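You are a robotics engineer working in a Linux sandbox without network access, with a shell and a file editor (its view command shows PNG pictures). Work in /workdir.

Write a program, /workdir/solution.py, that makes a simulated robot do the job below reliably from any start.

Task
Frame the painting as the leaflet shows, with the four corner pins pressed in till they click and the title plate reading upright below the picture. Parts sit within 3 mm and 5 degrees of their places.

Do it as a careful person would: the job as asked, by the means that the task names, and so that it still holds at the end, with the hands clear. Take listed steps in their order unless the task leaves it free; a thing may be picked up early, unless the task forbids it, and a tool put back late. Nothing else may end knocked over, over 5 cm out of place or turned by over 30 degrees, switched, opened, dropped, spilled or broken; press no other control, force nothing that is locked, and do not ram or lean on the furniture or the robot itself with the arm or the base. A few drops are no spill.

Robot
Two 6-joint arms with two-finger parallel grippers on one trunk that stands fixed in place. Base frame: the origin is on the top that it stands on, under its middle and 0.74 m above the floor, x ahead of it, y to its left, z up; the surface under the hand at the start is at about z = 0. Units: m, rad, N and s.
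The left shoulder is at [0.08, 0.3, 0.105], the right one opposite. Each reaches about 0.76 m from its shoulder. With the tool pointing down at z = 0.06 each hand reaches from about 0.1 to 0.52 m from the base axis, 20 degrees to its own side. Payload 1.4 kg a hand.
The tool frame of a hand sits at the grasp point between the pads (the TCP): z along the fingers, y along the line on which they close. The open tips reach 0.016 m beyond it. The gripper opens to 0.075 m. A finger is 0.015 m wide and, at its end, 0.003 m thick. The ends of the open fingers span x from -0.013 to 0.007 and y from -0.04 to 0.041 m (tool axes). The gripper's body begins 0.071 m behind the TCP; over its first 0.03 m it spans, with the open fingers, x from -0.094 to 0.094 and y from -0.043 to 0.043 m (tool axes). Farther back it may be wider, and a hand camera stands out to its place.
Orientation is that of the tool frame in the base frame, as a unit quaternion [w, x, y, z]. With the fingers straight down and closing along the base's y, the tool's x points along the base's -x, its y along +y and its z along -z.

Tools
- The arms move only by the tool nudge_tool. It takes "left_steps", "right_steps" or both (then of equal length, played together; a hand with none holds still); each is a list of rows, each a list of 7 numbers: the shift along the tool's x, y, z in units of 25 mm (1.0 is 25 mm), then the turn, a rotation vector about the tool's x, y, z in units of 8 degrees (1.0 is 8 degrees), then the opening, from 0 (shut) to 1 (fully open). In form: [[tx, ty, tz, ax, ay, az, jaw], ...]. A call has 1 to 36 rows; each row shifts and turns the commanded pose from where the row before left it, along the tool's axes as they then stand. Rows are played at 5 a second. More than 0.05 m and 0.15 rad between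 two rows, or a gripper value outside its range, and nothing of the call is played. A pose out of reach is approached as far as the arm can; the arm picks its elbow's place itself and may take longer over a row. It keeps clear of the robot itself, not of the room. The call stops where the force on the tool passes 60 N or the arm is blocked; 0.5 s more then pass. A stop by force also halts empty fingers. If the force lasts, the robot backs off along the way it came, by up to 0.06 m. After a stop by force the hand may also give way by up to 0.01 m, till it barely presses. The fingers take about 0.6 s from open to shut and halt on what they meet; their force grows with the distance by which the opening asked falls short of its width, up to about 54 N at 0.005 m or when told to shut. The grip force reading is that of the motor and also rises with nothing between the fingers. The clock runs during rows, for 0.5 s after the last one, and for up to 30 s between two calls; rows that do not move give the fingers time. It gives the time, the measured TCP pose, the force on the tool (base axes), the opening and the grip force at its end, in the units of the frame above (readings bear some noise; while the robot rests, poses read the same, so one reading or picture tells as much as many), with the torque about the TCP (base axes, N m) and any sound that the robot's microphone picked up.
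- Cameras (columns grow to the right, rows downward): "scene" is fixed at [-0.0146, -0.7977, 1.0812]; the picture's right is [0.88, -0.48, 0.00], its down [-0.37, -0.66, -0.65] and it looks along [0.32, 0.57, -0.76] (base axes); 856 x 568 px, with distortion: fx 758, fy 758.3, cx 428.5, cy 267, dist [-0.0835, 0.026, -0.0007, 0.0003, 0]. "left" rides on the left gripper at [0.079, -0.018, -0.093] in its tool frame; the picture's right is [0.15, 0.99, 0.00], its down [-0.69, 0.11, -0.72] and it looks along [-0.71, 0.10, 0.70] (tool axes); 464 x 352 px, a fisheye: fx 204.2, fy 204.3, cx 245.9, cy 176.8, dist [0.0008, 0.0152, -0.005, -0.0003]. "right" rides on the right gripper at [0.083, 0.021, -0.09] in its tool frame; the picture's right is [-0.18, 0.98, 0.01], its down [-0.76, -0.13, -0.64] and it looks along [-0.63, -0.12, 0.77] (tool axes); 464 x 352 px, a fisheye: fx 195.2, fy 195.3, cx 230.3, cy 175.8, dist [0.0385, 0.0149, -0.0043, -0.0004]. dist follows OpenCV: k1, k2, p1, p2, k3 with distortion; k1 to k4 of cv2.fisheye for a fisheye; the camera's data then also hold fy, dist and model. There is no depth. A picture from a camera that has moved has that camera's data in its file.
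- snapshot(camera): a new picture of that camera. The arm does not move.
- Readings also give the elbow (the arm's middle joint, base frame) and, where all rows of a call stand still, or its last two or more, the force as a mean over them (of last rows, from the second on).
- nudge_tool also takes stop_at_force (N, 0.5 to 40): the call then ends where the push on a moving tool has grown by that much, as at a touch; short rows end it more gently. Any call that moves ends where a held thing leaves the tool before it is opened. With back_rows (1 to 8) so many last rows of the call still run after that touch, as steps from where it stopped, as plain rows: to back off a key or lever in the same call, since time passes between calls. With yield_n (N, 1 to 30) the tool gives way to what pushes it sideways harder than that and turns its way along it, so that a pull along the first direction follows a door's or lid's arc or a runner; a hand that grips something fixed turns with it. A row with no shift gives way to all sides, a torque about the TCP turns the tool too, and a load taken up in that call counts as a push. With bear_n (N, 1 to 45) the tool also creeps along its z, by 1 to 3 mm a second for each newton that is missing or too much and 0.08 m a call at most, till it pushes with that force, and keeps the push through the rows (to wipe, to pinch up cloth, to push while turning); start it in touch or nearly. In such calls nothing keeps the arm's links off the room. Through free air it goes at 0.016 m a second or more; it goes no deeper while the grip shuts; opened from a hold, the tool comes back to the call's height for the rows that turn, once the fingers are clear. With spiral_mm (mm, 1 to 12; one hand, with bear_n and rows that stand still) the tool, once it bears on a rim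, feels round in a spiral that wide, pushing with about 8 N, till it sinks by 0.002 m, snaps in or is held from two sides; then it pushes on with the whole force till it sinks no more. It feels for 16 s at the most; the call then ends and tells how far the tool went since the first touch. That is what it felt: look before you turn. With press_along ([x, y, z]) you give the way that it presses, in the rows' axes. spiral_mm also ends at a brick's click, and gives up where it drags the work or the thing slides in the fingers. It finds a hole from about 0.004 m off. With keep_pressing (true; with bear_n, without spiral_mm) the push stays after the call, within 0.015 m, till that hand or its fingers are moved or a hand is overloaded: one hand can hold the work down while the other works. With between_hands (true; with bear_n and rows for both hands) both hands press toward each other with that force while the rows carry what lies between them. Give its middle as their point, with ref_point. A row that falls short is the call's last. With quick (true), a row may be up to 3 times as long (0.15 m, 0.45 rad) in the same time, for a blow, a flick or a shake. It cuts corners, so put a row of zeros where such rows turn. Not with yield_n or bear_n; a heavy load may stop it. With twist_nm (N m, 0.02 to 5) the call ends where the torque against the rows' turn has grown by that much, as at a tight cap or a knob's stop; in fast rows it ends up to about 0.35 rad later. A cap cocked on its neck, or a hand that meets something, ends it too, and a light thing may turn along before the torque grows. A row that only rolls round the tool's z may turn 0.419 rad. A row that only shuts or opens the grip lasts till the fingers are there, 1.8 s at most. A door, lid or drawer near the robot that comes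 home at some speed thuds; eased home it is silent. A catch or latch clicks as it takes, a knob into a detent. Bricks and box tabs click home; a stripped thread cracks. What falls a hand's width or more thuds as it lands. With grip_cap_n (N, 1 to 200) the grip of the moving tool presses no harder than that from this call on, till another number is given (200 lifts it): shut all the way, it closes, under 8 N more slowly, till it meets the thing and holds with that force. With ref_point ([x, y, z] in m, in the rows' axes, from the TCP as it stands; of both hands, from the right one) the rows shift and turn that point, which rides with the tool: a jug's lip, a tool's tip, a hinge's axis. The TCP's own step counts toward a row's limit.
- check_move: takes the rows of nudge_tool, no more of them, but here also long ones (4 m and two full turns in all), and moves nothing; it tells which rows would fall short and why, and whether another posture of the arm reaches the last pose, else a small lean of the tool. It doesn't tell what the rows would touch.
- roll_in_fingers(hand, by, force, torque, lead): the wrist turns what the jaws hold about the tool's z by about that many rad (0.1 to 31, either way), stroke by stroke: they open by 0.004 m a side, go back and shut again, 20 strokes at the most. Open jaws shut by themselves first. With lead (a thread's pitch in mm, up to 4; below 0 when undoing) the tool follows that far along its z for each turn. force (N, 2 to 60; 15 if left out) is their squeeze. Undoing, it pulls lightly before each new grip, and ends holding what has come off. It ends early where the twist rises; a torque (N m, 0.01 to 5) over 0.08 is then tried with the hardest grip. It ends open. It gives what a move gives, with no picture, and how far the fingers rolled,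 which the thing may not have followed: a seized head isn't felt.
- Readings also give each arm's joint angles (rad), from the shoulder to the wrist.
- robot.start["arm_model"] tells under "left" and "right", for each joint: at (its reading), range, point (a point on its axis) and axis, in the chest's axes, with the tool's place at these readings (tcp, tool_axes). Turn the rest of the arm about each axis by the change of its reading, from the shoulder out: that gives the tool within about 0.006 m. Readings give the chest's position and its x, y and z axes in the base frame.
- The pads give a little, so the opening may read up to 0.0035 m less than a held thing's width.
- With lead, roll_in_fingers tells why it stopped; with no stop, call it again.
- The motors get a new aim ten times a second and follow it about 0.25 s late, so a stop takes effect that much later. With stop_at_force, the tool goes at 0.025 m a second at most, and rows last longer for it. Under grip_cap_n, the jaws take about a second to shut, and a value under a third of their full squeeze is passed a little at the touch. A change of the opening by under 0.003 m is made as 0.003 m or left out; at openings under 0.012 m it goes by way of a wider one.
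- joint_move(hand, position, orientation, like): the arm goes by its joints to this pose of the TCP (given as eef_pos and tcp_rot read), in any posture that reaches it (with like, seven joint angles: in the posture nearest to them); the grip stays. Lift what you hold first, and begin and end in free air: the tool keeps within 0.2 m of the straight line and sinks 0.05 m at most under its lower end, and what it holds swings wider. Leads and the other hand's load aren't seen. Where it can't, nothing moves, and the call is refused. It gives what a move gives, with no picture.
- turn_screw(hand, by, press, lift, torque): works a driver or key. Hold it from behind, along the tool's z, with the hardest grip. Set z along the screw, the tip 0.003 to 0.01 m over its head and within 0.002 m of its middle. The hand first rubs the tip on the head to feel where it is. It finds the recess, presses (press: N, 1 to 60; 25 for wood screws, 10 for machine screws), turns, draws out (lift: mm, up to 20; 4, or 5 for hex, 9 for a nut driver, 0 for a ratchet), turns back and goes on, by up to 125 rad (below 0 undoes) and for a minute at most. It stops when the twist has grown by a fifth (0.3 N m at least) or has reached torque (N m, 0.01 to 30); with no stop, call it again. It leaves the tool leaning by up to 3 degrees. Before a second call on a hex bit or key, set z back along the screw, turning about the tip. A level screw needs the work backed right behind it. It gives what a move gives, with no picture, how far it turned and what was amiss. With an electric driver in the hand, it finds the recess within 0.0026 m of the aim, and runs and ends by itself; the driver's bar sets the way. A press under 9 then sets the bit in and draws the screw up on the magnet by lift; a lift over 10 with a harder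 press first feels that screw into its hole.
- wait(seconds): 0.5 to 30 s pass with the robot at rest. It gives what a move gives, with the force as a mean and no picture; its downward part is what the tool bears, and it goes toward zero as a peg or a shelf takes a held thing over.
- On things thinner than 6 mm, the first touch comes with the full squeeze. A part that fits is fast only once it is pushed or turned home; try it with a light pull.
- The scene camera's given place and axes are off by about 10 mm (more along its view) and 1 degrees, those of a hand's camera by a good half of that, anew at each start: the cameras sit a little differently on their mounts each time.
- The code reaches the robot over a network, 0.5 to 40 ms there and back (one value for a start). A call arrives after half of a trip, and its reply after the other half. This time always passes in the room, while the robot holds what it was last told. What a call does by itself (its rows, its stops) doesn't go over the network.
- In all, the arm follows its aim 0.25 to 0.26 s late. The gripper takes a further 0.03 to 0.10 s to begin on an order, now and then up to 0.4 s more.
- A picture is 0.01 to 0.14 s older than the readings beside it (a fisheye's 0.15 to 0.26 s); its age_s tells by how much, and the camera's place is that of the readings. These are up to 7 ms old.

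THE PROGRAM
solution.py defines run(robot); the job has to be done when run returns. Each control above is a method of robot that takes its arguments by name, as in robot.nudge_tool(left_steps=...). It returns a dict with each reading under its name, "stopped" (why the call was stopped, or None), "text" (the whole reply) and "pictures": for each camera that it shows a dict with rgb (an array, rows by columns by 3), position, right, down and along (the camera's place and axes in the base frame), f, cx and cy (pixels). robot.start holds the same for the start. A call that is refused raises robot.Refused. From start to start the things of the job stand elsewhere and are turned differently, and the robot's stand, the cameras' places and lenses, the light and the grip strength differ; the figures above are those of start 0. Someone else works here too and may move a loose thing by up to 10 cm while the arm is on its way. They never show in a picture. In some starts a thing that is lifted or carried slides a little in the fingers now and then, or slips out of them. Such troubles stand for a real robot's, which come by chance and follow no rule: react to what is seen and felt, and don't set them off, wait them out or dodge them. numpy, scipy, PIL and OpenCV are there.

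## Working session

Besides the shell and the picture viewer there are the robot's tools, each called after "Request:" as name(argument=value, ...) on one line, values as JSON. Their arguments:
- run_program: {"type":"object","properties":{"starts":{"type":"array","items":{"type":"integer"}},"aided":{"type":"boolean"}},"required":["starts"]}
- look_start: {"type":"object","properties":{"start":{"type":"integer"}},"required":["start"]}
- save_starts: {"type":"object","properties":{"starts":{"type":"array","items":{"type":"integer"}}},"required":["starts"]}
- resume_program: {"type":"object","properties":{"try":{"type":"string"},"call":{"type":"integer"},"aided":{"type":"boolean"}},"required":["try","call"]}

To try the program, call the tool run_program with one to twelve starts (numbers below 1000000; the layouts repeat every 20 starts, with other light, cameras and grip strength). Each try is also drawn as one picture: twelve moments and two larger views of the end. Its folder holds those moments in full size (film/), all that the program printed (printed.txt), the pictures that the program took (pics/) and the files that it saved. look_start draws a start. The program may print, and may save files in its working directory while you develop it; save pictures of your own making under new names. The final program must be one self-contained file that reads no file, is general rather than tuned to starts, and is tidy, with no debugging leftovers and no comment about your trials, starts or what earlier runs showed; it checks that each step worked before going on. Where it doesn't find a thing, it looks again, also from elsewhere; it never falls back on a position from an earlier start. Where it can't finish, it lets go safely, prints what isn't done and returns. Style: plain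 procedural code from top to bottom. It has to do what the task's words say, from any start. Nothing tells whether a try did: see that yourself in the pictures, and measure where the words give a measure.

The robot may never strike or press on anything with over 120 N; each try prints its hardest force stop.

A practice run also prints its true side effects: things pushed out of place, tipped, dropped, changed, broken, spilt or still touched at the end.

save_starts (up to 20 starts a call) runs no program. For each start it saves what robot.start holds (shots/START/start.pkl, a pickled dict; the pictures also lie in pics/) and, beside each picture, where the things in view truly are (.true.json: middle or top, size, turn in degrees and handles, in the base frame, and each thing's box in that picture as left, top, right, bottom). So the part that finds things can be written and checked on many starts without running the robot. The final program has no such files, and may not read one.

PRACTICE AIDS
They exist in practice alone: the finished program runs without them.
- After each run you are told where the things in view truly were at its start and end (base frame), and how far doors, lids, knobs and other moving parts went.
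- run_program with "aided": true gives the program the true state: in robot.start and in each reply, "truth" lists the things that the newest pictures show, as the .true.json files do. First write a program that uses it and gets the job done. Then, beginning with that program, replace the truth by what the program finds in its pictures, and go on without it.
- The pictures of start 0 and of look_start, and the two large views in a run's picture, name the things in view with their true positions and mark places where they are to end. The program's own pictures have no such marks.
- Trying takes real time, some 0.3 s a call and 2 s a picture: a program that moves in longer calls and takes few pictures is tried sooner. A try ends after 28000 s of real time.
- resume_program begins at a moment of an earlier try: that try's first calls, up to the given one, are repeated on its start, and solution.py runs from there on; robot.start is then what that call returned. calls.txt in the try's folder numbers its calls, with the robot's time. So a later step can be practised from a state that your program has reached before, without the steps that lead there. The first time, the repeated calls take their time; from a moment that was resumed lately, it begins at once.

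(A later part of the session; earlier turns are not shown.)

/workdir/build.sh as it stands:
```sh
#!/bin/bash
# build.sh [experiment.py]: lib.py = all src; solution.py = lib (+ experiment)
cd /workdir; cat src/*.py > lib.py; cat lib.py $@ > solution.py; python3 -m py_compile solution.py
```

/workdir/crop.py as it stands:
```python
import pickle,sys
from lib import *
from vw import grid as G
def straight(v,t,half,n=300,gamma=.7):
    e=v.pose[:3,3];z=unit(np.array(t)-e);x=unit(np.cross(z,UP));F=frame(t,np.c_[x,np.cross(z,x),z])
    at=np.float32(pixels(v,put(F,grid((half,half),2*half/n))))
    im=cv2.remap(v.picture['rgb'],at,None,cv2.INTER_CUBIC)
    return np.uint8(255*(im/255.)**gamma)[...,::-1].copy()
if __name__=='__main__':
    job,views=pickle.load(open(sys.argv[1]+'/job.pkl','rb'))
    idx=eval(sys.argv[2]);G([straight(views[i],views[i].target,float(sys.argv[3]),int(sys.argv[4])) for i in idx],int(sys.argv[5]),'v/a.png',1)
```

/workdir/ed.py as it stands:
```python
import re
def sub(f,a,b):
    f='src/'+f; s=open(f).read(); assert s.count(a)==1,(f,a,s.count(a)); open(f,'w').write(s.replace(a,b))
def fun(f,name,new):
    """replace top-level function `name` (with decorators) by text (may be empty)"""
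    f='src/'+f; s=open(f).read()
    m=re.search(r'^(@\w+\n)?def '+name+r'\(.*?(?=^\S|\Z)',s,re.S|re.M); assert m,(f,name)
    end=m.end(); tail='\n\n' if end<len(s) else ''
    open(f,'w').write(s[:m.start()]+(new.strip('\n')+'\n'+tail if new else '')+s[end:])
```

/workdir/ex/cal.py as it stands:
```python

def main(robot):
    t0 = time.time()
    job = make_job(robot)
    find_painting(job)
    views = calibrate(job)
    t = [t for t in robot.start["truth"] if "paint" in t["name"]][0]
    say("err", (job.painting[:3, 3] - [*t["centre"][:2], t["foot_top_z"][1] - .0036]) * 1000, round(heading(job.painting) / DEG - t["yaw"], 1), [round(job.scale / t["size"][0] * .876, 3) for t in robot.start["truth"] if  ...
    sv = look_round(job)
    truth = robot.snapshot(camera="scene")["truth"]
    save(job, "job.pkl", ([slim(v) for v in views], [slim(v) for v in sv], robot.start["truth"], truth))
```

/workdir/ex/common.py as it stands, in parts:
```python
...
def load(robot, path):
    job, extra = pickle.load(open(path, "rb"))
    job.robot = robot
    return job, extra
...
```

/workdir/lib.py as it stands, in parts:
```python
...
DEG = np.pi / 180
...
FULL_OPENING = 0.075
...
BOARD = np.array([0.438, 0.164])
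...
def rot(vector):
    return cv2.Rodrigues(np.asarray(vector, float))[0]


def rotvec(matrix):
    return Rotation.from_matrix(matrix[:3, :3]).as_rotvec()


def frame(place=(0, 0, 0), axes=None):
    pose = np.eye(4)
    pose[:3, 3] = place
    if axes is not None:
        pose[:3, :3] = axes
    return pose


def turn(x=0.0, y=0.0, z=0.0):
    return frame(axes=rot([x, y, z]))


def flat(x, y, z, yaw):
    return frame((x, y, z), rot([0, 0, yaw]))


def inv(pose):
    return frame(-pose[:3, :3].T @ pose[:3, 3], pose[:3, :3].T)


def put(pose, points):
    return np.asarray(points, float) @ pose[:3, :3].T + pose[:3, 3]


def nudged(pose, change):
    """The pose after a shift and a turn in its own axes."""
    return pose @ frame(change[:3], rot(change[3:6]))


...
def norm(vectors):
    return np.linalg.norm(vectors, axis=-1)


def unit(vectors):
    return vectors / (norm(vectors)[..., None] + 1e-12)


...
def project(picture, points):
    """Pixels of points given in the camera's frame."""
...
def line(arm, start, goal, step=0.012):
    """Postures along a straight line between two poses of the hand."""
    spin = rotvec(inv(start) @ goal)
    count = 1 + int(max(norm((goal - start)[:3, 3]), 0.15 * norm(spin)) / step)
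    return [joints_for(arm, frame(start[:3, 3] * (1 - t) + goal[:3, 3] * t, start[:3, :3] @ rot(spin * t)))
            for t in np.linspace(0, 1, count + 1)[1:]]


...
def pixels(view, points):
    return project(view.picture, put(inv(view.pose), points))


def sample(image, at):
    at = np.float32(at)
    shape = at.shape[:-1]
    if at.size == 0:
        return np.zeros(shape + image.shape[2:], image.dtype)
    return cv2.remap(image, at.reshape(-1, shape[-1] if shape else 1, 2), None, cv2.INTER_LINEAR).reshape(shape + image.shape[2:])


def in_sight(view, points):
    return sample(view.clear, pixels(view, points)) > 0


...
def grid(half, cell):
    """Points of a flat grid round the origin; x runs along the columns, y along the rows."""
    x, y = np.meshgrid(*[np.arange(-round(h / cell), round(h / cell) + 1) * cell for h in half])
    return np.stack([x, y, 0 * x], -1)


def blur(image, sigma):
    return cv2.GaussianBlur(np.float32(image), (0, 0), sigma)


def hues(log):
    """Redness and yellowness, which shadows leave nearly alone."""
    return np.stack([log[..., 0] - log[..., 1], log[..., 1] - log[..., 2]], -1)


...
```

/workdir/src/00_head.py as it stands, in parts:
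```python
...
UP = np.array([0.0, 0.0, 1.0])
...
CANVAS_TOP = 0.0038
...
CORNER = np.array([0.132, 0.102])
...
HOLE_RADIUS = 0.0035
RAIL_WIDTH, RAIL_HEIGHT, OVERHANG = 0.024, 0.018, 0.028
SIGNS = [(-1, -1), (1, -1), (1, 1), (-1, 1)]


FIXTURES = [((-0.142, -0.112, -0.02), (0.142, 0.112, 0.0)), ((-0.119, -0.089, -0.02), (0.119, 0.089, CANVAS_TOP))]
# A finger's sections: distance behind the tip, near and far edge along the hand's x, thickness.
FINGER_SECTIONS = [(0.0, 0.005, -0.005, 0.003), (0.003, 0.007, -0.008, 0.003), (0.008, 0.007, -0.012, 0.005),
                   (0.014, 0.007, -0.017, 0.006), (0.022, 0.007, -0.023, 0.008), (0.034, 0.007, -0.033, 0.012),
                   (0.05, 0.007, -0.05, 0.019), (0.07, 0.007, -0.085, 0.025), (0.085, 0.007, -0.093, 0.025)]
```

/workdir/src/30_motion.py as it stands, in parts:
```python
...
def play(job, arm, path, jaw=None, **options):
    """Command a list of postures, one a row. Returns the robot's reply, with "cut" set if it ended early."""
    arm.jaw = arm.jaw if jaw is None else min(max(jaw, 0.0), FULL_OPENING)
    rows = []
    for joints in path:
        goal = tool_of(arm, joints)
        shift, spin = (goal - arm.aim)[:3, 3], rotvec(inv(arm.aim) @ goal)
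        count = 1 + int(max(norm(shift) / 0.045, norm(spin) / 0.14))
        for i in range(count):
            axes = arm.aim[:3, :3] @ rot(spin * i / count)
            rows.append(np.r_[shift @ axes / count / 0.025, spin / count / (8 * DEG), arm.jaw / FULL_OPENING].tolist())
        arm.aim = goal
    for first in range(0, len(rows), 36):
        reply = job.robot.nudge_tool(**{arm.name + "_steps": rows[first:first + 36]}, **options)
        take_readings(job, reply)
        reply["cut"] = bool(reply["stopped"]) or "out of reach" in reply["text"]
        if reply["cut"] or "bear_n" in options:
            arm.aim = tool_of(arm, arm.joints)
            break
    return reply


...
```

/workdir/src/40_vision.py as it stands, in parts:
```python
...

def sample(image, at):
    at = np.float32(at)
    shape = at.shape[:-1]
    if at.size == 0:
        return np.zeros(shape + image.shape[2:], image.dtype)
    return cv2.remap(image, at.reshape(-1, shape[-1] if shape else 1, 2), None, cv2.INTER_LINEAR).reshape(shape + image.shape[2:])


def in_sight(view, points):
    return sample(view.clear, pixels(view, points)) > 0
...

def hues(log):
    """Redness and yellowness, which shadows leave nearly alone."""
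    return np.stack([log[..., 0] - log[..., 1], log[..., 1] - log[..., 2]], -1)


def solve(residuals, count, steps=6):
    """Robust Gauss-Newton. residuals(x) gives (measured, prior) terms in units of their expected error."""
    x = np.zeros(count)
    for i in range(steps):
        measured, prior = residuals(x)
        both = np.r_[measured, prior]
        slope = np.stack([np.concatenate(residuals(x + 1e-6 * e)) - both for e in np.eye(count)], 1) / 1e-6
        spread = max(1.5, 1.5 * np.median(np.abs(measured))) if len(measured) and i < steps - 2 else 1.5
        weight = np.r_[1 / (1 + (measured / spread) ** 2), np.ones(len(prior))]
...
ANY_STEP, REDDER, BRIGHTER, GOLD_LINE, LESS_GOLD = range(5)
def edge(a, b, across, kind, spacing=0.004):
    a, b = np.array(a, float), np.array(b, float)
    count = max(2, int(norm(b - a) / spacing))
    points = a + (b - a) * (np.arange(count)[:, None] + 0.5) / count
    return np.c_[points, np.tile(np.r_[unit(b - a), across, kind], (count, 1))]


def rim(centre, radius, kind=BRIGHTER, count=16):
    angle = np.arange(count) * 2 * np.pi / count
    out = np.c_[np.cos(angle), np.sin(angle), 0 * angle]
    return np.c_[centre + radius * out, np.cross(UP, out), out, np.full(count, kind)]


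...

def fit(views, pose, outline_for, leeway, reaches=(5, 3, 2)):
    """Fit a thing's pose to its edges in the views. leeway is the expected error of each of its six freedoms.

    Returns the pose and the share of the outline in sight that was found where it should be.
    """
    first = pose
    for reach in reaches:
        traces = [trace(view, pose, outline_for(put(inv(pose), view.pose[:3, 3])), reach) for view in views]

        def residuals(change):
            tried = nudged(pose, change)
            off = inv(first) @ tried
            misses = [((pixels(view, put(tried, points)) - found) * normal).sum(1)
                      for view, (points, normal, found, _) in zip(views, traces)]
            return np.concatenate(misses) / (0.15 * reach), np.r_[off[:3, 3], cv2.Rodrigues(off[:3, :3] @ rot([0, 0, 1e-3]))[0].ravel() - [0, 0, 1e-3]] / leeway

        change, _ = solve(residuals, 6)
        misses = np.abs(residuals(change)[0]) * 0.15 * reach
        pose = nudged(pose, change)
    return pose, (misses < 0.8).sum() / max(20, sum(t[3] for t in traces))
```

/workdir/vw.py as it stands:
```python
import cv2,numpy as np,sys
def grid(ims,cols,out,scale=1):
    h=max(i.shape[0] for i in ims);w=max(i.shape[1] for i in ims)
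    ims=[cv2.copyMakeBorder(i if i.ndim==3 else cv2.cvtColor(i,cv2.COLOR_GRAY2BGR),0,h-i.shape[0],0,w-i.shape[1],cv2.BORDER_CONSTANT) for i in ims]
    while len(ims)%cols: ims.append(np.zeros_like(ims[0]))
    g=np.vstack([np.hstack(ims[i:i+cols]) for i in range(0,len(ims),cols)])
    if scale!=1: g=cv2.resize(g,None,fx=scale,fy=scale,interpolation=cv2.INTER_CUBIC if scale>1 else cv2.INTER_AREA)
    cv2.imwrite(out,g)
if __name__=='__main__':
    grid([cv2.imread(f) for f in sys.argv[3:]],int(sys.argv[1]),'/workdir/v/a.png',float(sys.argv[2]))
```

```bash
cd /workdir && python3 - <<'EOF'
from ed import *
sub('30_motion.py','arm.jaw = arm.jaw if jaw is None else min(max(jaw, 0.0), FULL_OPENING)','arm.jaw = min(max(arm.jaw if jaw is None else jaw, 0.0), FULL_OPENING)')
EOF
rm -rf runs/016_start3/pics runs/017_start1[234]/pics runs/017_start20/pics; ./build.sh ex/common.py ex/cal.py
```

```text
(no output)
```

Request:
run_program(starts=[3,12,13,14,20], aided=true)

```text
start 3: the program ran to its end; ended at 111 s after 61 calls; force stops 0; side effects: none; picture: runs/018_start3/film.png
truly, at the start (base frame, m): drilled frame rail middle [0.359, 0.25, 0.008], turned 2.0 degrees; long frame rail middle [0.472, 0.341, 0.008], turned -3.0 degrees; short frame rail middle [0.378, -0.168, 0.008], turned -177.0 degrees; short frame rail middle [0.56, -0.376, 0.004], turned 84.0 degrees; title plate middle [0.441, 0.424, 0.007], turned -17.0 degrees; corner pin middle [0.41, -0.263, 0.007], turned 6.0 degrees; corner pin middle [0.427, -0.352, 0.007], turned -157.0 degrees; corner pin middle [0.294, -0.404, 0.003], turned 112.0 degrees; corner pin middle [0.285, -0.231, 0.007], turned 15.0 degrees; mounted painting middle [0.369, 0.036, 0.005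], turned -87.0 degrees; framing board middle [0.369, 0.036, 0.011], turned -87.0 degrees; framing leaflet middle [0.63, 0.066, 0.12], turned -88.0 degrees
truly, at the end (base frame, m): drilled frame rail middle [0.359, 0.25, 0.008], turned 2.0 degrees; long frame rail middle [0.472, 0.341, 0.008], turned -3.0 degrees; short frame rail middle [0.378, -0.168, 0.008], turned -177.0 degrees; short frame rail middle [0.56, -0.376, 0.004], turned 84.0 degrees; title plate middle [0.441, 0.424, 0.007], turned -17.0 degrees; corner pin middle [0.41, -0.263, 0.007], turned 6.0 degrees; corner pin middle [0.427, -0.352, 0.007], turned -157.0 degrees; corner pin middle [0.294, -0.404, 0.003], turned 112.0 degrees; corner pin middle [0.285, -0.231, 0.007], turned 15.0 degrees; framing board middle [0.369, 0.036, 0.011], turned -87.0 degrees

start 12: the program ran to its end; ended at 121 s after 62 calls; force stops 0; side effects: none; picture: runs/018_start12/film.png
truly, at the start (base frame, m): drilled frame rail middle [0.251, 0.166, 0.007], turned 178.0 degrees; long frame rail middle [0.481, 0.232, 0.007], turned 157.0 degrees; short frame rail middle [0.339, -0.257, 0.007], turned 175.0 degrees; short frame rail middle [0.276, -0.294, 0.007], turned 172.0 degrees; title plate middle [0.362, 0.41, 0.002], turned 168.0 degrees; corner pin middle [0.191, -0.328, 0.006], turned 93.0 degrees; corner pin middle [0.235, -0.428, 0.006], turned -11.0 degrees; corner pin middle [0.18, -0.398, 0.006], turned 149.0 degrees; corner pin middle [0.282, -0.195, 0.006], turned -97.0 degrees; framing board middle [0.35, -0.032, 0.011], turned -93.0 degrees; mounted painting middle [0.35, -0.032, 0.004], turned -93.0 degrees; framing leaflet middle [0.614, -0.045, 0.12],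 turned -93.0 degrees
truly, at the end (base frame, m): drilled frame rail middle [0.251, 0.166, 0.007], turned 178.0 degrees; long frame rail middle [0.481, 0.232, 0.007], turned 157.0 degrees; short frame rail middle [0.339, -0.257, 0.007], turned 175.0 degrees; short frame rail middle [0.276, -0.294, 0.007], turned 172.0 degrees; title plate middle [0.362, 0.41, 0.002], turned 168.0 degrees; corner pin middle [0.191, -0.328, 0.006], turned 93.0 degrees; corner pin middle [0.235, -0.428, 0.006], turned -11.0 degrees; corner pin middle [0.18, -0.398, 0.006], turned 149.0 degrees; corner pin middle [0.282, -0.195, 0.006], turned -97.0 degrees; framing board middle [0.35, -0.032, 0.011], turned -93.0 degrees; mounted painting middle [0.35, -0.032, 0.004], turned -93.0 degrees

start 13: the program ran to its end; ended at 110 s after 61 calls; force stops 0; side effects: none; picture: runs/018_start13/film.png
truly, at the start (base frame, m): drilled frame rail middle [0.41, 0.274, 0.004], turned 172.0 degrees; long frame rail middle [0.396, 0.23, 0.004], turned 174.0 degrees; short frame rail middle [0.357, -0.191, 0.004], turned 173.0 degrees; short frame rail middle [0.31, -0.305, 0.004], turned -8.0 degrees; title plate middle [0.381, 0.383, 0.003], turned -88.0 degrees; corner pin middle [0.502, -0.408, -0.001], turned -171.0 degrees; corner pin middle [0.26, -0.43, -0.001], turned 154.0 degrees; corner pin middle [0.212, -0.359, 0.003], turned 135.0 degrees; corner pin middle [0.46, -0.342, 0.003], turned -39.0 degrees; framing board middle [0.387, -0.006, 0.007], turned -97.0 degrees; mounted painting middle [0.387, -0.006, 0.001], turned -97.0 degrees; framing leaflet middle [0.652, -0.03, 0.119], turned -96.0 degrees
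truly, at the end (base frame, m): drilled frame rail middle [0.41, 0.274, 0.004], turned 172.0 degrees; long frame rail middle [0.396, 0.23, 0.004], turned 174.0 degrees; short frame rail middle [0.357, -0.191, 0.004], turned 173.0 degrees; short frame rail middle [0.31, -0.305, 0.004], turned -8.0 degrees; title plate middle [0.381, 0.383, 0.003], turned -88.0 degrees; corner pin middle [0.502, -0.408, -0.001], turned -171.0 degrees; corner pin middle [0.26, -0.43, -0.001], turned 154.0 degrees; corner pin middle [0.212, -0.359, 0.003], turned 135.0 degrees; corner pin middle [0.46, -0.342, 0.003], turned -39.0 degrees; mounted painting middle [0.387, -0.006, 0.001], turned -97.0 degrees; framing board middle [0.387, -0.006, 0.007], turned -97.0 degrees

start 14: the program ran to its end; ended at 116 s after 61 calls; force stops 0; side effects: none; picture: runs/018_start14/film.png
truly, at the start (base frame, m): drilled frame rail middle [0.33, 0.34, 0.009], turned 179.0 degrees; long frame rail middle [0.407, 0.446, 0.009], turned -5.0 degrees; short frame rail middle [0.365, -0.059, 0.009], turned 175.0 degrees; short frame rail middle [0.41, -0.16, 0.009], turned 1.0 degrees; title plate middle [0.502, 0.485, 0.008], turned -175.0 degrees; corner pin middle [0.312, -0.097, 0.008], turned 105.0 degrees; corner pin middle [0.224, -0.16, 0.008], turned -52.0 degrees; corner pin middle [0.429, -0.252, 0.008], turned -95.0 degrees; corner pin middle [0.203, -0.106, 0.008], turned -115.0 degrees; mounted painting middle [0.383, 0.155, 0.006], turned -95.0 degrees; framing board middle [0.383, 0.155, 0.013], turned -95.0 degrees; framing leaflet middle [0.646, 0.133, 0.127], turned -95.0 degrees
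truly, at the end (base frame, m): drilled frame rail middle [0.33, 0.34, 0.009], turned 179.0 degrees; long frame rail middle [0.407, 0.446, 0.009], turned -5.0 degrees; short frame rail middle [0.365, -0.059, 0.009], turned 175.0 degrees; short frame rail middle [0.41, -0.16, 0.009], turned 1.0 degrees; title plate middle [0.502, 0.485, 0.008], turned -175.0 degrees; corner pin middle [0.312, -0.097, 0.008], turned 105.0 degrees; corner pin middle [0.224, -0.16, 0.008], turned -52.0 degrees; corner pin middle [0.429, -0.252, 0.008], turned -95.0 degrees; corner pin middle [0.203, -0.106, 0.008], turned -115.0 degrees; mounted painting middle [0.383, 0.155, 0.006], turned -95.0 degrees; framing board middle [0.383, 0.155, 0.013], turned -95.0 degrees

start 20: the program ran to its end; ended at 112 s after 61 calls; force stops 0; side effects: none; picture: runs/018_start20/film.png
truly, at the start (base frame, m): drilled frame rail middle [0.468, -0.065, 0.027], turned -73.0 degrees; long frame rail middle [0.326, 0.291, 0.012], turned 3.0 degrees; short frame rail middle [0.412, -0.168, 0.012], turned -1.0 degrees; short frame rail middle [0.238, -0.248, 0.012], turned -175.0 degrees; title plate middle [0.53, 0.176, 0.012], turned 119.0 degrees; corner pin middle [0.629, -0.208, 0.008], turned -4.0 degrees; corner pin middle [0.332, -0.391, 0.008], turned -36.0 degrees; corner pin middle [0.561, -0.347, 0.012], turned -5.0 degrees; corner pin middle [0.474, -0.376, 0.008], turned 145.0 degrees; mounted painting middle [0.403, 0.046, 0.01], turned -88.0 degrees; framing board middle [0.403, 0.046, 0.016], turned -88.0 degrees; framing leaflet middle [0.672, 0.054, 0.132], turned -89.0 degrees
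truly, at the end (base frame, m): drilled frame rail middle [0.468, -0.065, 0.027], turned -73.0 degrees; long frame rail middle [0.326, 0.291, 0.012], turned 3.0 degrees; short frame rail middle [0.412, -0.168, 0.012], turned -1.0 degrees; short frame rail middle [0.238, -0.248, 0.012], turned -175.0 degrees; title plate middle [0.53, 0.176, 0.012], turned 119.0 degrees; corner pin middle [0.631, -0.173, 0.008], turned -4.0 degrees; corner pin middle [0.332, -0.391, 0.008], turned -36.0 degrees; corner pin middle [0.561, -0.347, 0.012], turned -5.0 degrees; corner pin middle [0.474, -0.376, 0.008], turned 145.0 degrees
```

```bash
cd /workdir && for R in $(ls -d runs/* | tail -5); do echo $R $(tail -1 $R/out.txt | cut -c1-250; tail -1 $R/calls.txt); done
cat > data.py <<'EOF'
import glob
from crop import *
np.set_printoptions(precision=3,suppress=True,linewidth=200)
def fat(v):
    v.rgb=np.float32(v.picture['rgb']);v.log=np.log(v.rgb+10);return v
def get(n):
    f=sorted(glob.glob(f'/workdir/runs/01[5-8]_start{n}/job.pkl'))[-1]
    job,(cv,sv,t0,t1)=pickle.load(open(f,'rb'))
    return job,[fat(v) for v in sv],t0,t1
EOF
cat > t16.py <<'EOF'
from data import *
ims=[]
for n in (2,9,12,20):
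    job,sv,t0,t1=get(n)
    P=put(job.painting@turn(x=np.pi),(grid((.55,.3),.0016)+[0,0,-.009])*job.scale);tot=0;W=1e-9
    for v in sv:
        at=pixels(v,P);w=sample(v.clear,at)*((v.pose[2,3]-P[...,2])/norm(P-v.pose[:3,3])**2/4)**30
        tot=tot+w[...,None]*sample(v.rgb,at)*1e20;W=W+w*1e20
    ims.append(np.uint8(tot/W[...,None])[...,::-1].copy())
G(ims,2,'v/a.png',1)
EOF
python3 t16.py
```

```text
runs/018_start12 err [2.0936 0.5912 0.5577] 0.1 [np.float64(0.998)] n 19 rms 0.68 352 63 62 120.5 s snapshot
runs/018_start13 err [ 2.1522 -1.651 0.133 ] 0.2 [np.float64(0.997)] n 19 rms 0.79 319 60 61 109.8 s snapshot
runs/018_start14 err [ 1.7466 -1.3683 -0.1318] 0.1 [np.float64(0.99)] n 18 rms 0.79 324 61 61 115.5 s snapshot
runs/018_start20 err [ 2.8782 -0.4667 0.4227] -0.2 [np.float64(0.996)] n 17 rms 0.85 305 62 61 111.9 s snapshot
runs/018_start3 err [ 1.7487 -0.1524 2.3767] -0.4 [np.float64(0.994)] n 17 rms 0.72 262 58 61 111.0 s snapshot
```

View /workdir/v/a.png

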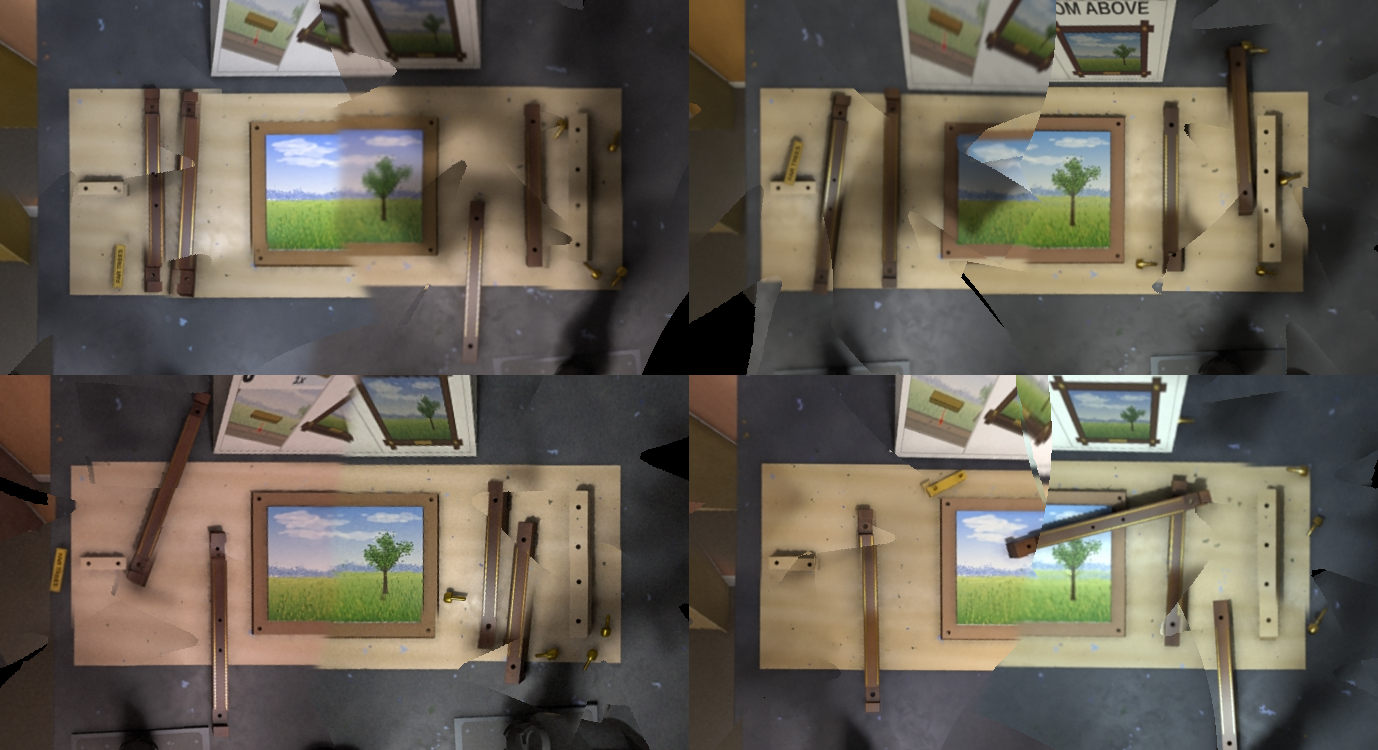

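```bash
cd /workdir
cat > t17.py <<'EOF'
from data import *
im=np.full((500,1200,3),255,np.uint8);rng=np.random.default_rng(0);pts=[]
for n in range(21):
    job,sv,t0,t1=get(n);s=job.scale
    C={}
    r=[];g=[]
    for t in t1:
        c=np.array(t['centre'])+[.002,0,.0015]
        if 'rail' in t['name']: r+=[put(flat(*c,t['yaw']*DEG),[x,0,.008]) for x in(-.07,0.005,.06)]
        if 'pin' in t['name'] or 'plate' in t['name']: g.append(c+[0,0,.003])
    C[(0,0,255)]=np.array(r);C[(0,170,255)]=np.array(g)
    C[(0,180,0)]=put(job.painting,np.c_[rng.uniform(-.14,.14,6),[.14,-.14]*3,[-.009]*6]*s)
    C[(255,0,0)]=put(job.painting,np.c_[rng.uniform(-.4,.4,6),[-.2]*6,[-.013]*6]*s)
    C[(0,0,0)]=put(job.painting,np.c_[[.13,-.13],[0,0],[0,0]]*s)
    for v in sv:
        B=put(job.painting,(grid(BOARD-.01,.01)+[0,0,-.009])*s).reshape(-1,3);B=B[in_sight(v,B)&(abs(put(inv(job.painting),B)[:,0])>.15)]
        l=sample(v.log,pixels(v,B));ref=np.median(l[l[:,1]>np.median(l[:,1])],0)
        for c,P in C.items():
            P=P[in_sight(v,P)&(norm(P-v.pose[:3,3])<.36)]
            if len(P):
                for l in sample(blur(v.log,.7),pixels(v,P))-ref: pts.append((c,*hues(l),l[1]))
for i in rng.permutation(len(pts)):
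    c,a,b,l=pts[i];cv2.circle(im,(int(200+a*600),int(330-b*300)),1,c,-1);cv2.circle(im,(int(1100+l*220),int(330-b*300)),1,c,-1)
for k in np.arange(-.6,1.1,.2): cv2.line(im,(0,int(330-k*300)),(1200,int(330-k*300)),(200,200,200) if abs(k)>.01 else (0,0,0));cv2.line(im,(int(200+k*300),0),(int(200+k*300),500),(200,200,200) if abs(k)>.01 else (0,0,0))
cv2.imwrite('v/a.png',im)
EOF
python3 t17.py
```

```text
numpy/_core/fromnumeric.py:3860: RuntimeWarning: Mean of empty slice.
  return _methods._mean(a, axis=axis, dtype=dtype,
numpy/_core/_methods.py:144: RuntimeWarning: invalid value encountered in divide
  ret = ret.dtype.type(ret / rcount)
numpy/_core/_methods.py:136: RuntimeWarning: invalid value encountered in divide
  ret = um.true_divide(
```

View /workdir/v/a.png

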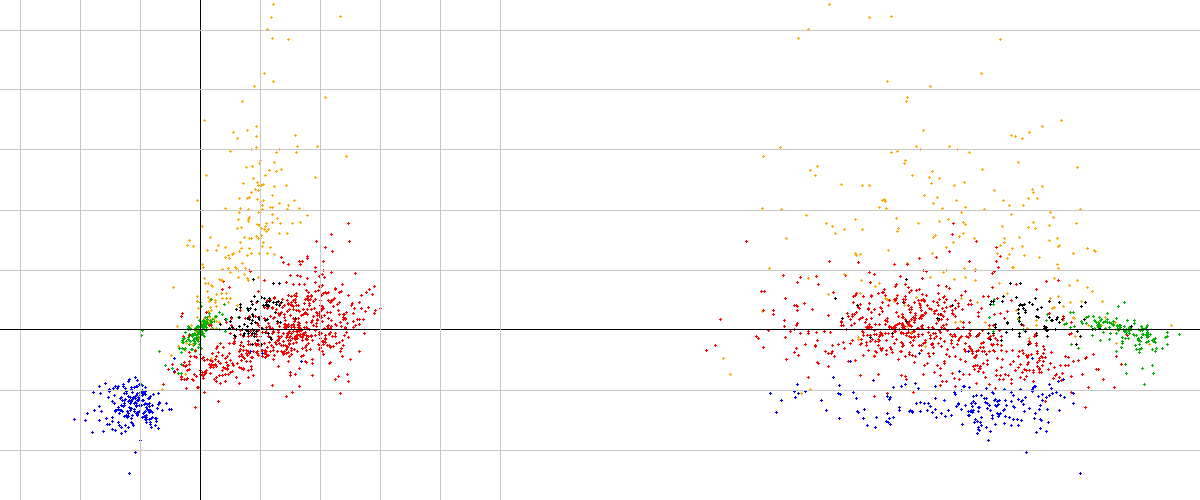

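```bash
cd /workdir && python3 - <<'EOF'
from ed import *
s=open('src/00_head.py').read()
i=s.index('RAIL_WIDTH');j=s.index("# A finger's")
s=s[:i]+'''SIGNS = [(-1, -1), (1, -1), (1, 1), (-1, 1)]
RAIL_HALF, RAIL_HEIGHT, NOTCH_HALF, OVERHANG, INLAY = 0.012, 0.018, 0.0125, 0.028, 0.0086
HEAD = [(0.0085, 0.0), (0.0085, 0.008), (0.007, 0.0103), (0.004, 0.0116), (0.001, 0.012)]
SHAFT = [(0.003, 0.0), (0.003, -0.0215), (0.0015, -0.024)]
PLATE = np.array([0.035, 0.008, 0.008])
PEG, PEG_PLACE, PEG_HOLE = [(0.0022, 0.0), (0.0022, -0.008), (0.0015, -0.009)], 0.024, 0.0027
FIXTURES = [((-0.142, -0.112, -0.02), (0.142, 0.112, 0.0)), ((-0.119, -0.089, -0.02), (0.119, 0.089, CANVAS_TOP)),
            ((-0.424, -0.012, -0.02), (-0.35, 0.012, 0.005)), ((0.36, -0.121, -0.02), (0.394, 0.121, 0.021))]
'''+s[j:]
open('src/00_head.py','w').write(s)
fun('40_vision.py','sample','''
def sample(image, at):
    """The image's values at any array of pixel positions."""
    count = at.size // 2
    padded = np.zeros((count // 64 + 1 if count < 10 ** 6 else count // 1024 + 1, 64 if count < 10 ** 6 else 1024, 2), np.float32)
    padded.reshape(-1, 2)[:count] = at.reshape(-1, 2)
    values = cv2.remap(image, padded, None, cv2.INTER_LINEAR).reshape((-1,) + image.shape[2:])
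    return values[:count].reshape(at.shape[:-1] + image.shape[2:])
'''.replace('(count // 64 + 1 if count < 10 ** 6 else count // 1024 + 1, 64 if count < 10 ** 6 else 1024, 2)','(count // 128 + 1, 128, 2)'))
fun('40_vision.py','hues','''
def hues(log):
    """Redness and yellowness, which shadows leave nearly alone."""
    return np.stack([log[..., 0] - log[..., 1], log[..., 1] - log[..., 2]], -1)


def mahogany(log):
    return log @ np.float32([1, -1.44, 0.44])


def brass(log):
    return log @ np.float32([-0.8, 1.8, -1])
''')
fun('40_vision.py','trace','''
def edge_strength(before, middle, after, level, kind):
    """How much colours sampled across an edge look like its kind. The first axis runs over the edge's points."""
    strength = np.zeros(before.shape[:-1], np.float32)
    for which in np.unique(kind):
        rows = kind == which
        if which in (ANY_STEP, BRIGHTER):
            rise = (after[rows] - before[rows]) / (level[rows] + 10)
            strength[rows] = 0.6 * (norm(rise) / np.sqrt(3) if which == ANY_STEP else rise.mean(-1))
        elif which == GOLD_LINE:
            strength[rows] = np.log((middle[rows] + 10) / ((before[rows] + after[rows]) / 2 + 10)) @ np.float32([0, 1.5, -0.75])
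        else:
            rise = np.log((after[rows] + 10) / (before[rows] + 10))
            strength[rows] = 2 * mahogany(rise) if which == REDDER else -0.7 * brass(rise)
    return strength


def edges_in(view, pose, outline):
    """The outline's points that are in sight, their kinds, their pixels and the picture's directions across them."""
    outline = outline[in_sight(view, put(pose, outline[:, :3]))]
    points = outline[:, :3]
    at = pixels(view, put(pose, points))
    normal = unit(pixels(view, put(pose, points + 1e-4 * outline[:, 3:6])) - at)[:, ::-1] * [1, -1]
    normal *= np.sign(((pixels(view, put(pose, points + 1e-4 * outline[:, 6:9])) - at) * normal).sum(1))[:, None]
    return points, outline[:, 9], at, normal


def trace(view, pose, outline, reach):
    """Search the picture across each edge point. Returns points, normals, pixels found and how many were in sight."""
    points, kind, at, normal = edges_in(view, pose, outline)
    offsets = np.arange(-reach - 1.5, reach + 1.6, 0.5)
    strip = at[:, None] + offsets[:, None] * normal[:, None]
    rgb = np.mean([sample(view.rgb, strip + k * normal[:, None, ::-1] * [1, -1]) for k in (-1, 0, 1)], axis=0)
    strength = edge_strength(rgb[:, :-4], rgb[:, 2:-2], rgb[:, 4:], rgb.mean(1, keepdims=True), kind)
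    best = (strength[:, 1:-1] * (1 - 0.4 * (offsets[3:-3] / reach) ** 2)).argmax(1) + 1
    before, peak, after = (strength[np.arange(len(at)), best + k] for k in (-1, 0, 1))
    found = at + normal * (offsets[best + 2] + 0.25 * (after - before) / np.maximum(2 * peak - before - after, 1e-6))[:, None]
    good = (peak > 0.03) & (peak >= before) & (peak >= after) & (sample(view.clear, found) > 0)
    return points[good], normal[good], found[good], len(at)


def search(dice, views, pose, outline_for, leeway, rounds):
    """Try many poses round a guess and keep the one whose outline lies on the clearest edges. Returns it and its score."""
    total = np.zeros(6)
    for _ in range(rounds):
        changes = dice.normal(size=(250, 6)) * 10 ** dice.uniform(-1, 0.2, (250, 1)) * (dice.uniform(size=(250, 6)) < 0.4) * leeway
        changes[0] = 0
        strengths = [np.zeros((5, len(changes)))]
        for view in views:
            points, kind, _, normal = edges_in(view, pose, outline_for(put(inv(pose), view.pose[:3, 3])))
            tried = points[:, None] + changes[:, :3] + np.cross(changes[:, 3:], points[:, None])
            at = project(view.picture, np.float32(put(inv(view.pose) @ pose, tried)))
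            before, middle, after = (sample(view.rgb, at + k * normal[:, None]) for k in (-1.5, 0, 1.5))
            strengths.append(np.tanh(edge_strength(before, middle, after, middle, kind) / 0.15) * sample(view.clear, at))
        scores = np.vstack(strengths).mean(0) - 0.004 * (((total + changes) / leeway) ** 2).sum(1)
        pose, total = nudged(pose, changes[scores.argmax()]), total + changes[scores.argmax()]
    return pose, scores.max()
''')
EOF
cat > src/58_parts.py <<'EOF'


# ---------------------------------------------------------------- the parts
# A rail's frame lies in the middle of its underside, a pin's under its head, the plate's under its block; z is up
# once the part is in place, and x runs along rails and plate.

def make_part(name, kind):
    part = SimpleNamespace(name=name, kind=kind, pose=None, grip=None, done=False)
    if kind == "pin":
        boxes = [((-0.0085, -0.0085, 0), (0.0085, 0.0085, HEAD[-1][1])), ((-0.003, -0.003, SHAFT[-1][1]), (0.003, 0.003, 0))]
        part.solids = [turned(HEAD), turned(SHAFT)]
    elif kind == "plate":
        boxes = [(PLATE * [-1, -1, 0], PLATE), ((-PEG_PLACE - 0.002, -0.002, PEG[-1][1]), (PEG_PLACE + 0.002, 0.002, -0.005))]
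        part.solids = [np.array(list(product(*zip(*boxes[0]))))] + [turned(PEG) + (x, 0, 0) for x in (-PEG_PLACE, PEG_PLACE)]
    else:
        part.span = CORNER[int(kind == "short")]
        end, lap = part.span + OVERHANG, RAIL_HEIGHT / 2 * (kind == "short")
        stretches = [(-end, -part.span - NOTCH_HALF), (NOTCH_HALF - part.span, part.span - NOTCH_HALF), (part.span + NOTCH_HALF, end)]
        boxes = [((a, -RAIL_HALF, 0), (b, RAIL_HALF, RAIL_HEIGHT)) for a, b in stretches]
        boxes.append(((-end, -RAIL_HALF, lap), (end, RAIL_HALF, lap + RAIL_HEIGHT / 2)))
    part.boxes = np.array(boxes)
    return part


def turned(profile):
    """Points of a round body given by radii and heights."""
    return np.vstack([rim(UP * height, radius, count=24)[:, :3] for radius, height in profile])


@lru_cache
def rail_edges(kind):
    """A rail's edges as an outline, with the normals of the two faces that meet at each point."""
    span, side = CORNER[int(kind == "short")], np.array([0, RAIL_HALF, 0])
    half = [(span + OVERHANG, 0), (span + OVERHANG, 1), (span + NOTCH_HALF, 1), (span + NOTCH_HALF, 0.5),
            (span - NOTCH_HALF, 0.5), (span - NOTCH_HALF, 1)]
    corners = half + [(-x, z) for x, z in half[::-1]]
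    if kind == "short":
        corners = [(x, 1 - z) for x, z in corners[::-1]]
    corners = np.array([(x, 0, z * RAIL_HEIGHT) for x, z in corners])
    normals = unit(np.cross(corners - np.roll(corners, -1, 0), side))
    pieces = []
    for a, b, normal, last in zip(corners, np.roll(corners, -1, 0), normals, np.roll(normals, 1, 0)):
        pieces += [(edge(a + k * side, b + k * side, UP, ANY_STEP, 0.008), normal, unit(k * side)) for k in (-1, 1)]
        pieces.append((edge(a - side, a + side, UP, ANY_STEP, 0.004), last, normal))
    for k in (-1, 1):
        inlay = edge((0.022 - span, k * INLAY, RAIL_HEIGHT), (span - 0.022, k * INLAY, RAIL_HEIGHT), unit(side), GOLD_LINE, 0.007)
        pieces += [(inlay, UP, UP), (rim((k * span, 0, RAIL_HEIGHT / (1 + (kind != "short"))), HOLE_RADIUS), UP, UP)]
        if kind == "drilled":
            pieces.append((rim((k * PEG_PLACE, 0, RAIL_HEIGHT), PEG_HOLE, count=12), UP, UP))
    return np.vstack([np.c_[rows, np.tile(np.r_[a, b], (len(rows), 1))] for rows, a, b in pieces])


def hidden(eye, points, boxes):
    """Which points have one of the boxes between them and the eye."""
    way = eye - points + 1e-9
    a, b = (boxes[:, None, 0] + 3e-4 - points) / way, (boxes[:, None, 1] - 3e-4 - points) / way
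    return (np.maximum(a, b).min(-1).clip(max=1) > np.minimum(a, b).max(-1).clip(min=0)).any(0)


def rail_outline(part, eye, by_colour):
    rows = rail_edges(part.kind).copy()
    first, second = (((eye - rows[:, :3]) * rows[:, k:k + 3]).sum(1) > 0 for k in (10, 13))
    rows[first & ~second, 6:9] = -rows[first & ~second, 13:16]
    rows[second & ~first, 6:9] = -rows[second & ~first, 10:13]
    crease = first & second & (rows[:, 9] == ANY_STEP)
    rows[crease, 6:9] = rows[crease, 10:13] - rows[crease, 13:16]
    if by_colour:
        rows[first != second, 9] = REDDER
    return rows[(first | second) & ~hidden(eye, rows[:, :3], part.boxes), :10]


def silhouette(solids, eye, kind):
    """The outer edge of a group of convex bodies."""
    ahead = unit(-eye)
    right = unit(np.cross(ahead, [0.31, 0.53, 0.79]))
    axes = np.c_[right, np.cross(ahead, right)]

    def flatten(points):
        return np.float32((points - eye) @ axes / ((points - eye) @ ahead)[:, None] * norm(eye) * 1000)

    hulls = [solid[cv2.convexHull(flatten(solid), returnPoints=False).ravel()] for solid in solids]
    rows = []
    for hull in hulls:
        steps = np.roll(hull, -1, 0) - hull
        starts = np.r_[0, np.cumsum(norm(steps @ axes))]
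        marks = np.arange(0.0007, starts[-1], 0.0015)
        which = np.searchsorted(starts, marks) - 1
        points = hull[which] + steps[which] * ((marks - starts[which]) / np.diff(starts)[which])[:, None]
        outer = [all(cv2.pointPolygonTest(flatten(o), point.tolist(), True) < -0.7 for o in hulls if o is not hull)
                 for point in flatten(points)]
        rows.append(np.c_[points, unit(steps[which]), unit(np.cross(steps[which], ahead)), np.full(len(points), kind)][outer])
    return np.vstack(rows)


def outline_of(job, part, local, by_colour):
    """A part's outline for any eye, in a frame where the part has the given pose."""
    def outline_for(eye):
        eye = put(inv(local), eye) / job.scale
        if part.kind in ("pin", "plate"):
            rows = silhouette(part.solids, eye, LESS_GOLD if by_colour else ANY_STEP)
        else:
            rows = rail_outline(part, eye, by_colour)
        return np.c_[put(local, rows[:, :3] * job.scale), rows[:, 3:6] @ local[:3, :3].T, rows[:, 6:9] @ local[:3, :3].T, rows[:, 9]]
    return outline_for


def length_axis(part, pose):
    return pose[:3, 2 if part.kind == "pin" else 0]


def level_frame(part, pose):
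    """A level frame at the part, with x along its length."""
    along = length_axis(part, pose)
    return flat(*pose[:3, 3], math.atan2(along[1], along[0]))


def locate(job, part, views, guess, pivot, leeway, rounds=5):
    """Find a part near a guess. leeway gives the doubt along and about the pivot's axes, in mm and degrees.

    Returns the pose and a score from 0 (nothing like it) to 1.
    """
    leeway = np.multiply(leeway, [0.001] * 3 + [DEG] * 3)
    local = inv(pivot) @ guess
    rough, exact = (outline_of(job, part, local, by_colour) for by_colour in (True, False))
    start, _ = search(job.dice, views, pivot, rough, leeway, rounds)
    start, _ = fit(views, start, rough, leeway, (2,), pivot)
    start, _ = fit(views, start, exact, leeway, (1.5, 1.5), pivot)
    return start @ local, search(job.dice, views, start, rough, leeway * 1e-3, 1)[1]
EOF
python3 - <<'EOF'
from ed import *
sub('40_vision.py','def fit(views, pose, outline_for, leeway, reaches=(5, 3, 2)):','def fit(views, pose, outline_for, leeway, reaches, expected=None):')
sub('40_vision.py','''    first = pose
    for reach in reaches:''','''    first = pose if expected is None else expected
    for reach in reaches:''')
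sub('40_vision.py','cv2.Rodrigues(off[:3, :3] @ rot([0, 0, 1e-3]))[0].ravel() - [0, 0, 1e-3]]','rotvec(off)]')
EOF
./build.sh ex/common.py ex/cal.py
cat >> data.py <<'EOF'
def show(job,part,v,pose,K=5,size=(300,300),centre=(0,0,0)):
    u=pixels(v,put(pose,centre));c=np.array(size)/2
    im=cv2.warpAffine(v.picture['rgb'],np.array([[K,0,c[0]-K*u[0]],[0,K,c[1]-K*u[1]]]),size,flags=cv2.INTER_CUBIC);im=np.uint8(255*(im/255)**.65)[...,::-1].copy()
    P=outline_of(job,part,pose,False)(v.pose[:3,3])[:,:3]
    for q,ok in zip(pixels(v,P),in_sight(v,P)): cv2.circle(im,np.int32(np.round((q-u)*K+c)),1,(0,255,0) if ok else (255,0,0),-1)
    return im
EOF
cat > t18.py <<'EOF'
from data import *
import time
job,views=pickle.load(open('runs/012_start2/job.pkl','rb'));[fat(v) for v in views];job.dice=np.random.default_rng(0)
s=job.scale;zb=job.painting[2,3]-.009*s;ims=[]
for i,k,p in [(9,'drilled',flat(.4235,.276,zb,174*DEG)),(6,'drilled',flat(.4235,.276,zb,174*DEG)),(5,'short',flat(.2345,-.174,zb,-9*DEG))]:
    part=make_part(k,k);t=time.time();q,sc=locate(job,part,[views[i]],p,p,(5,5,1.5,1,1,2),8);print(k,sc,time.time()-t,(inv(p)@q)[:3,3]*1e3)
    ims.append(show(job,part,views[i],q,3,(400,300),(part.span*s,0,.01)))
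part=make_part('pin','pin')
for c in ((.2375,-.348),(.2225,-.387)):
    R=[];t=time.time()
    for a in range(0,360,45):
        p=flat(*c,zb+.008,a*DEG)@turn(y=np.pi/2)@frame((0,0,.006));R.append(locate(job,part,[views[0]],p,level_frame(part,p),(4,4,1.5,.1,6,20)))
    q,sc=max(R,key=lambda r:r[1]);print([round(r[1],2) for r in R],time.time()-t,q[:3,2],q[2,3]-zb);ims.append(show(job,part,views[0],q,5,(400,300),(0,0,-.006)))
part=make_part('plate','plate');p=flat(.3185,.34,zb+.009*s,-10*DEG)
q,sc=locate(job,part,[views[6]],p,p,(4,4,1.5,3,3,5));print(sc,rotvec(inv(p)@q)/DEG);ims.append(show(job,part,views[6],q,3,(400,300)))
G(ims,3,'v/a.png',1)
EOF
python3 t18.py
```

```text
drilled 0.8997250155799965 0.053514719009399414 [ 2.074  1.158 -1.173]
drilled 0.6778519256238397 0.08037519454956055 [ 4.039  2.822 -1.666]
short 0.5685133097302894 0.04839205741882324 [-3.438 -5.246 -1.303]
[np.float64(0.33), np.float64(0.43), np.float64(0.4), np.float64(0.12), np.float64(0.84), np.float64(0.83), np.float64(0.18), np.float64(0.03)] 0.2694687843322754 [-0.757 -0.651  0.053] 0.004344365428035225
[np.float64(0.77), np.float64(0.8), np.float64(0.34), np.float64(0.38), np.float64(0.43), np.float64(0.5), np.float64(0.49), np.float64(0.8)] 0.2601463794708252 [ 0.768 -0.64  -0.002] 0.011800094553489644
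0.7959291447718856 [-0.607  0.431 -0.65 ]
```

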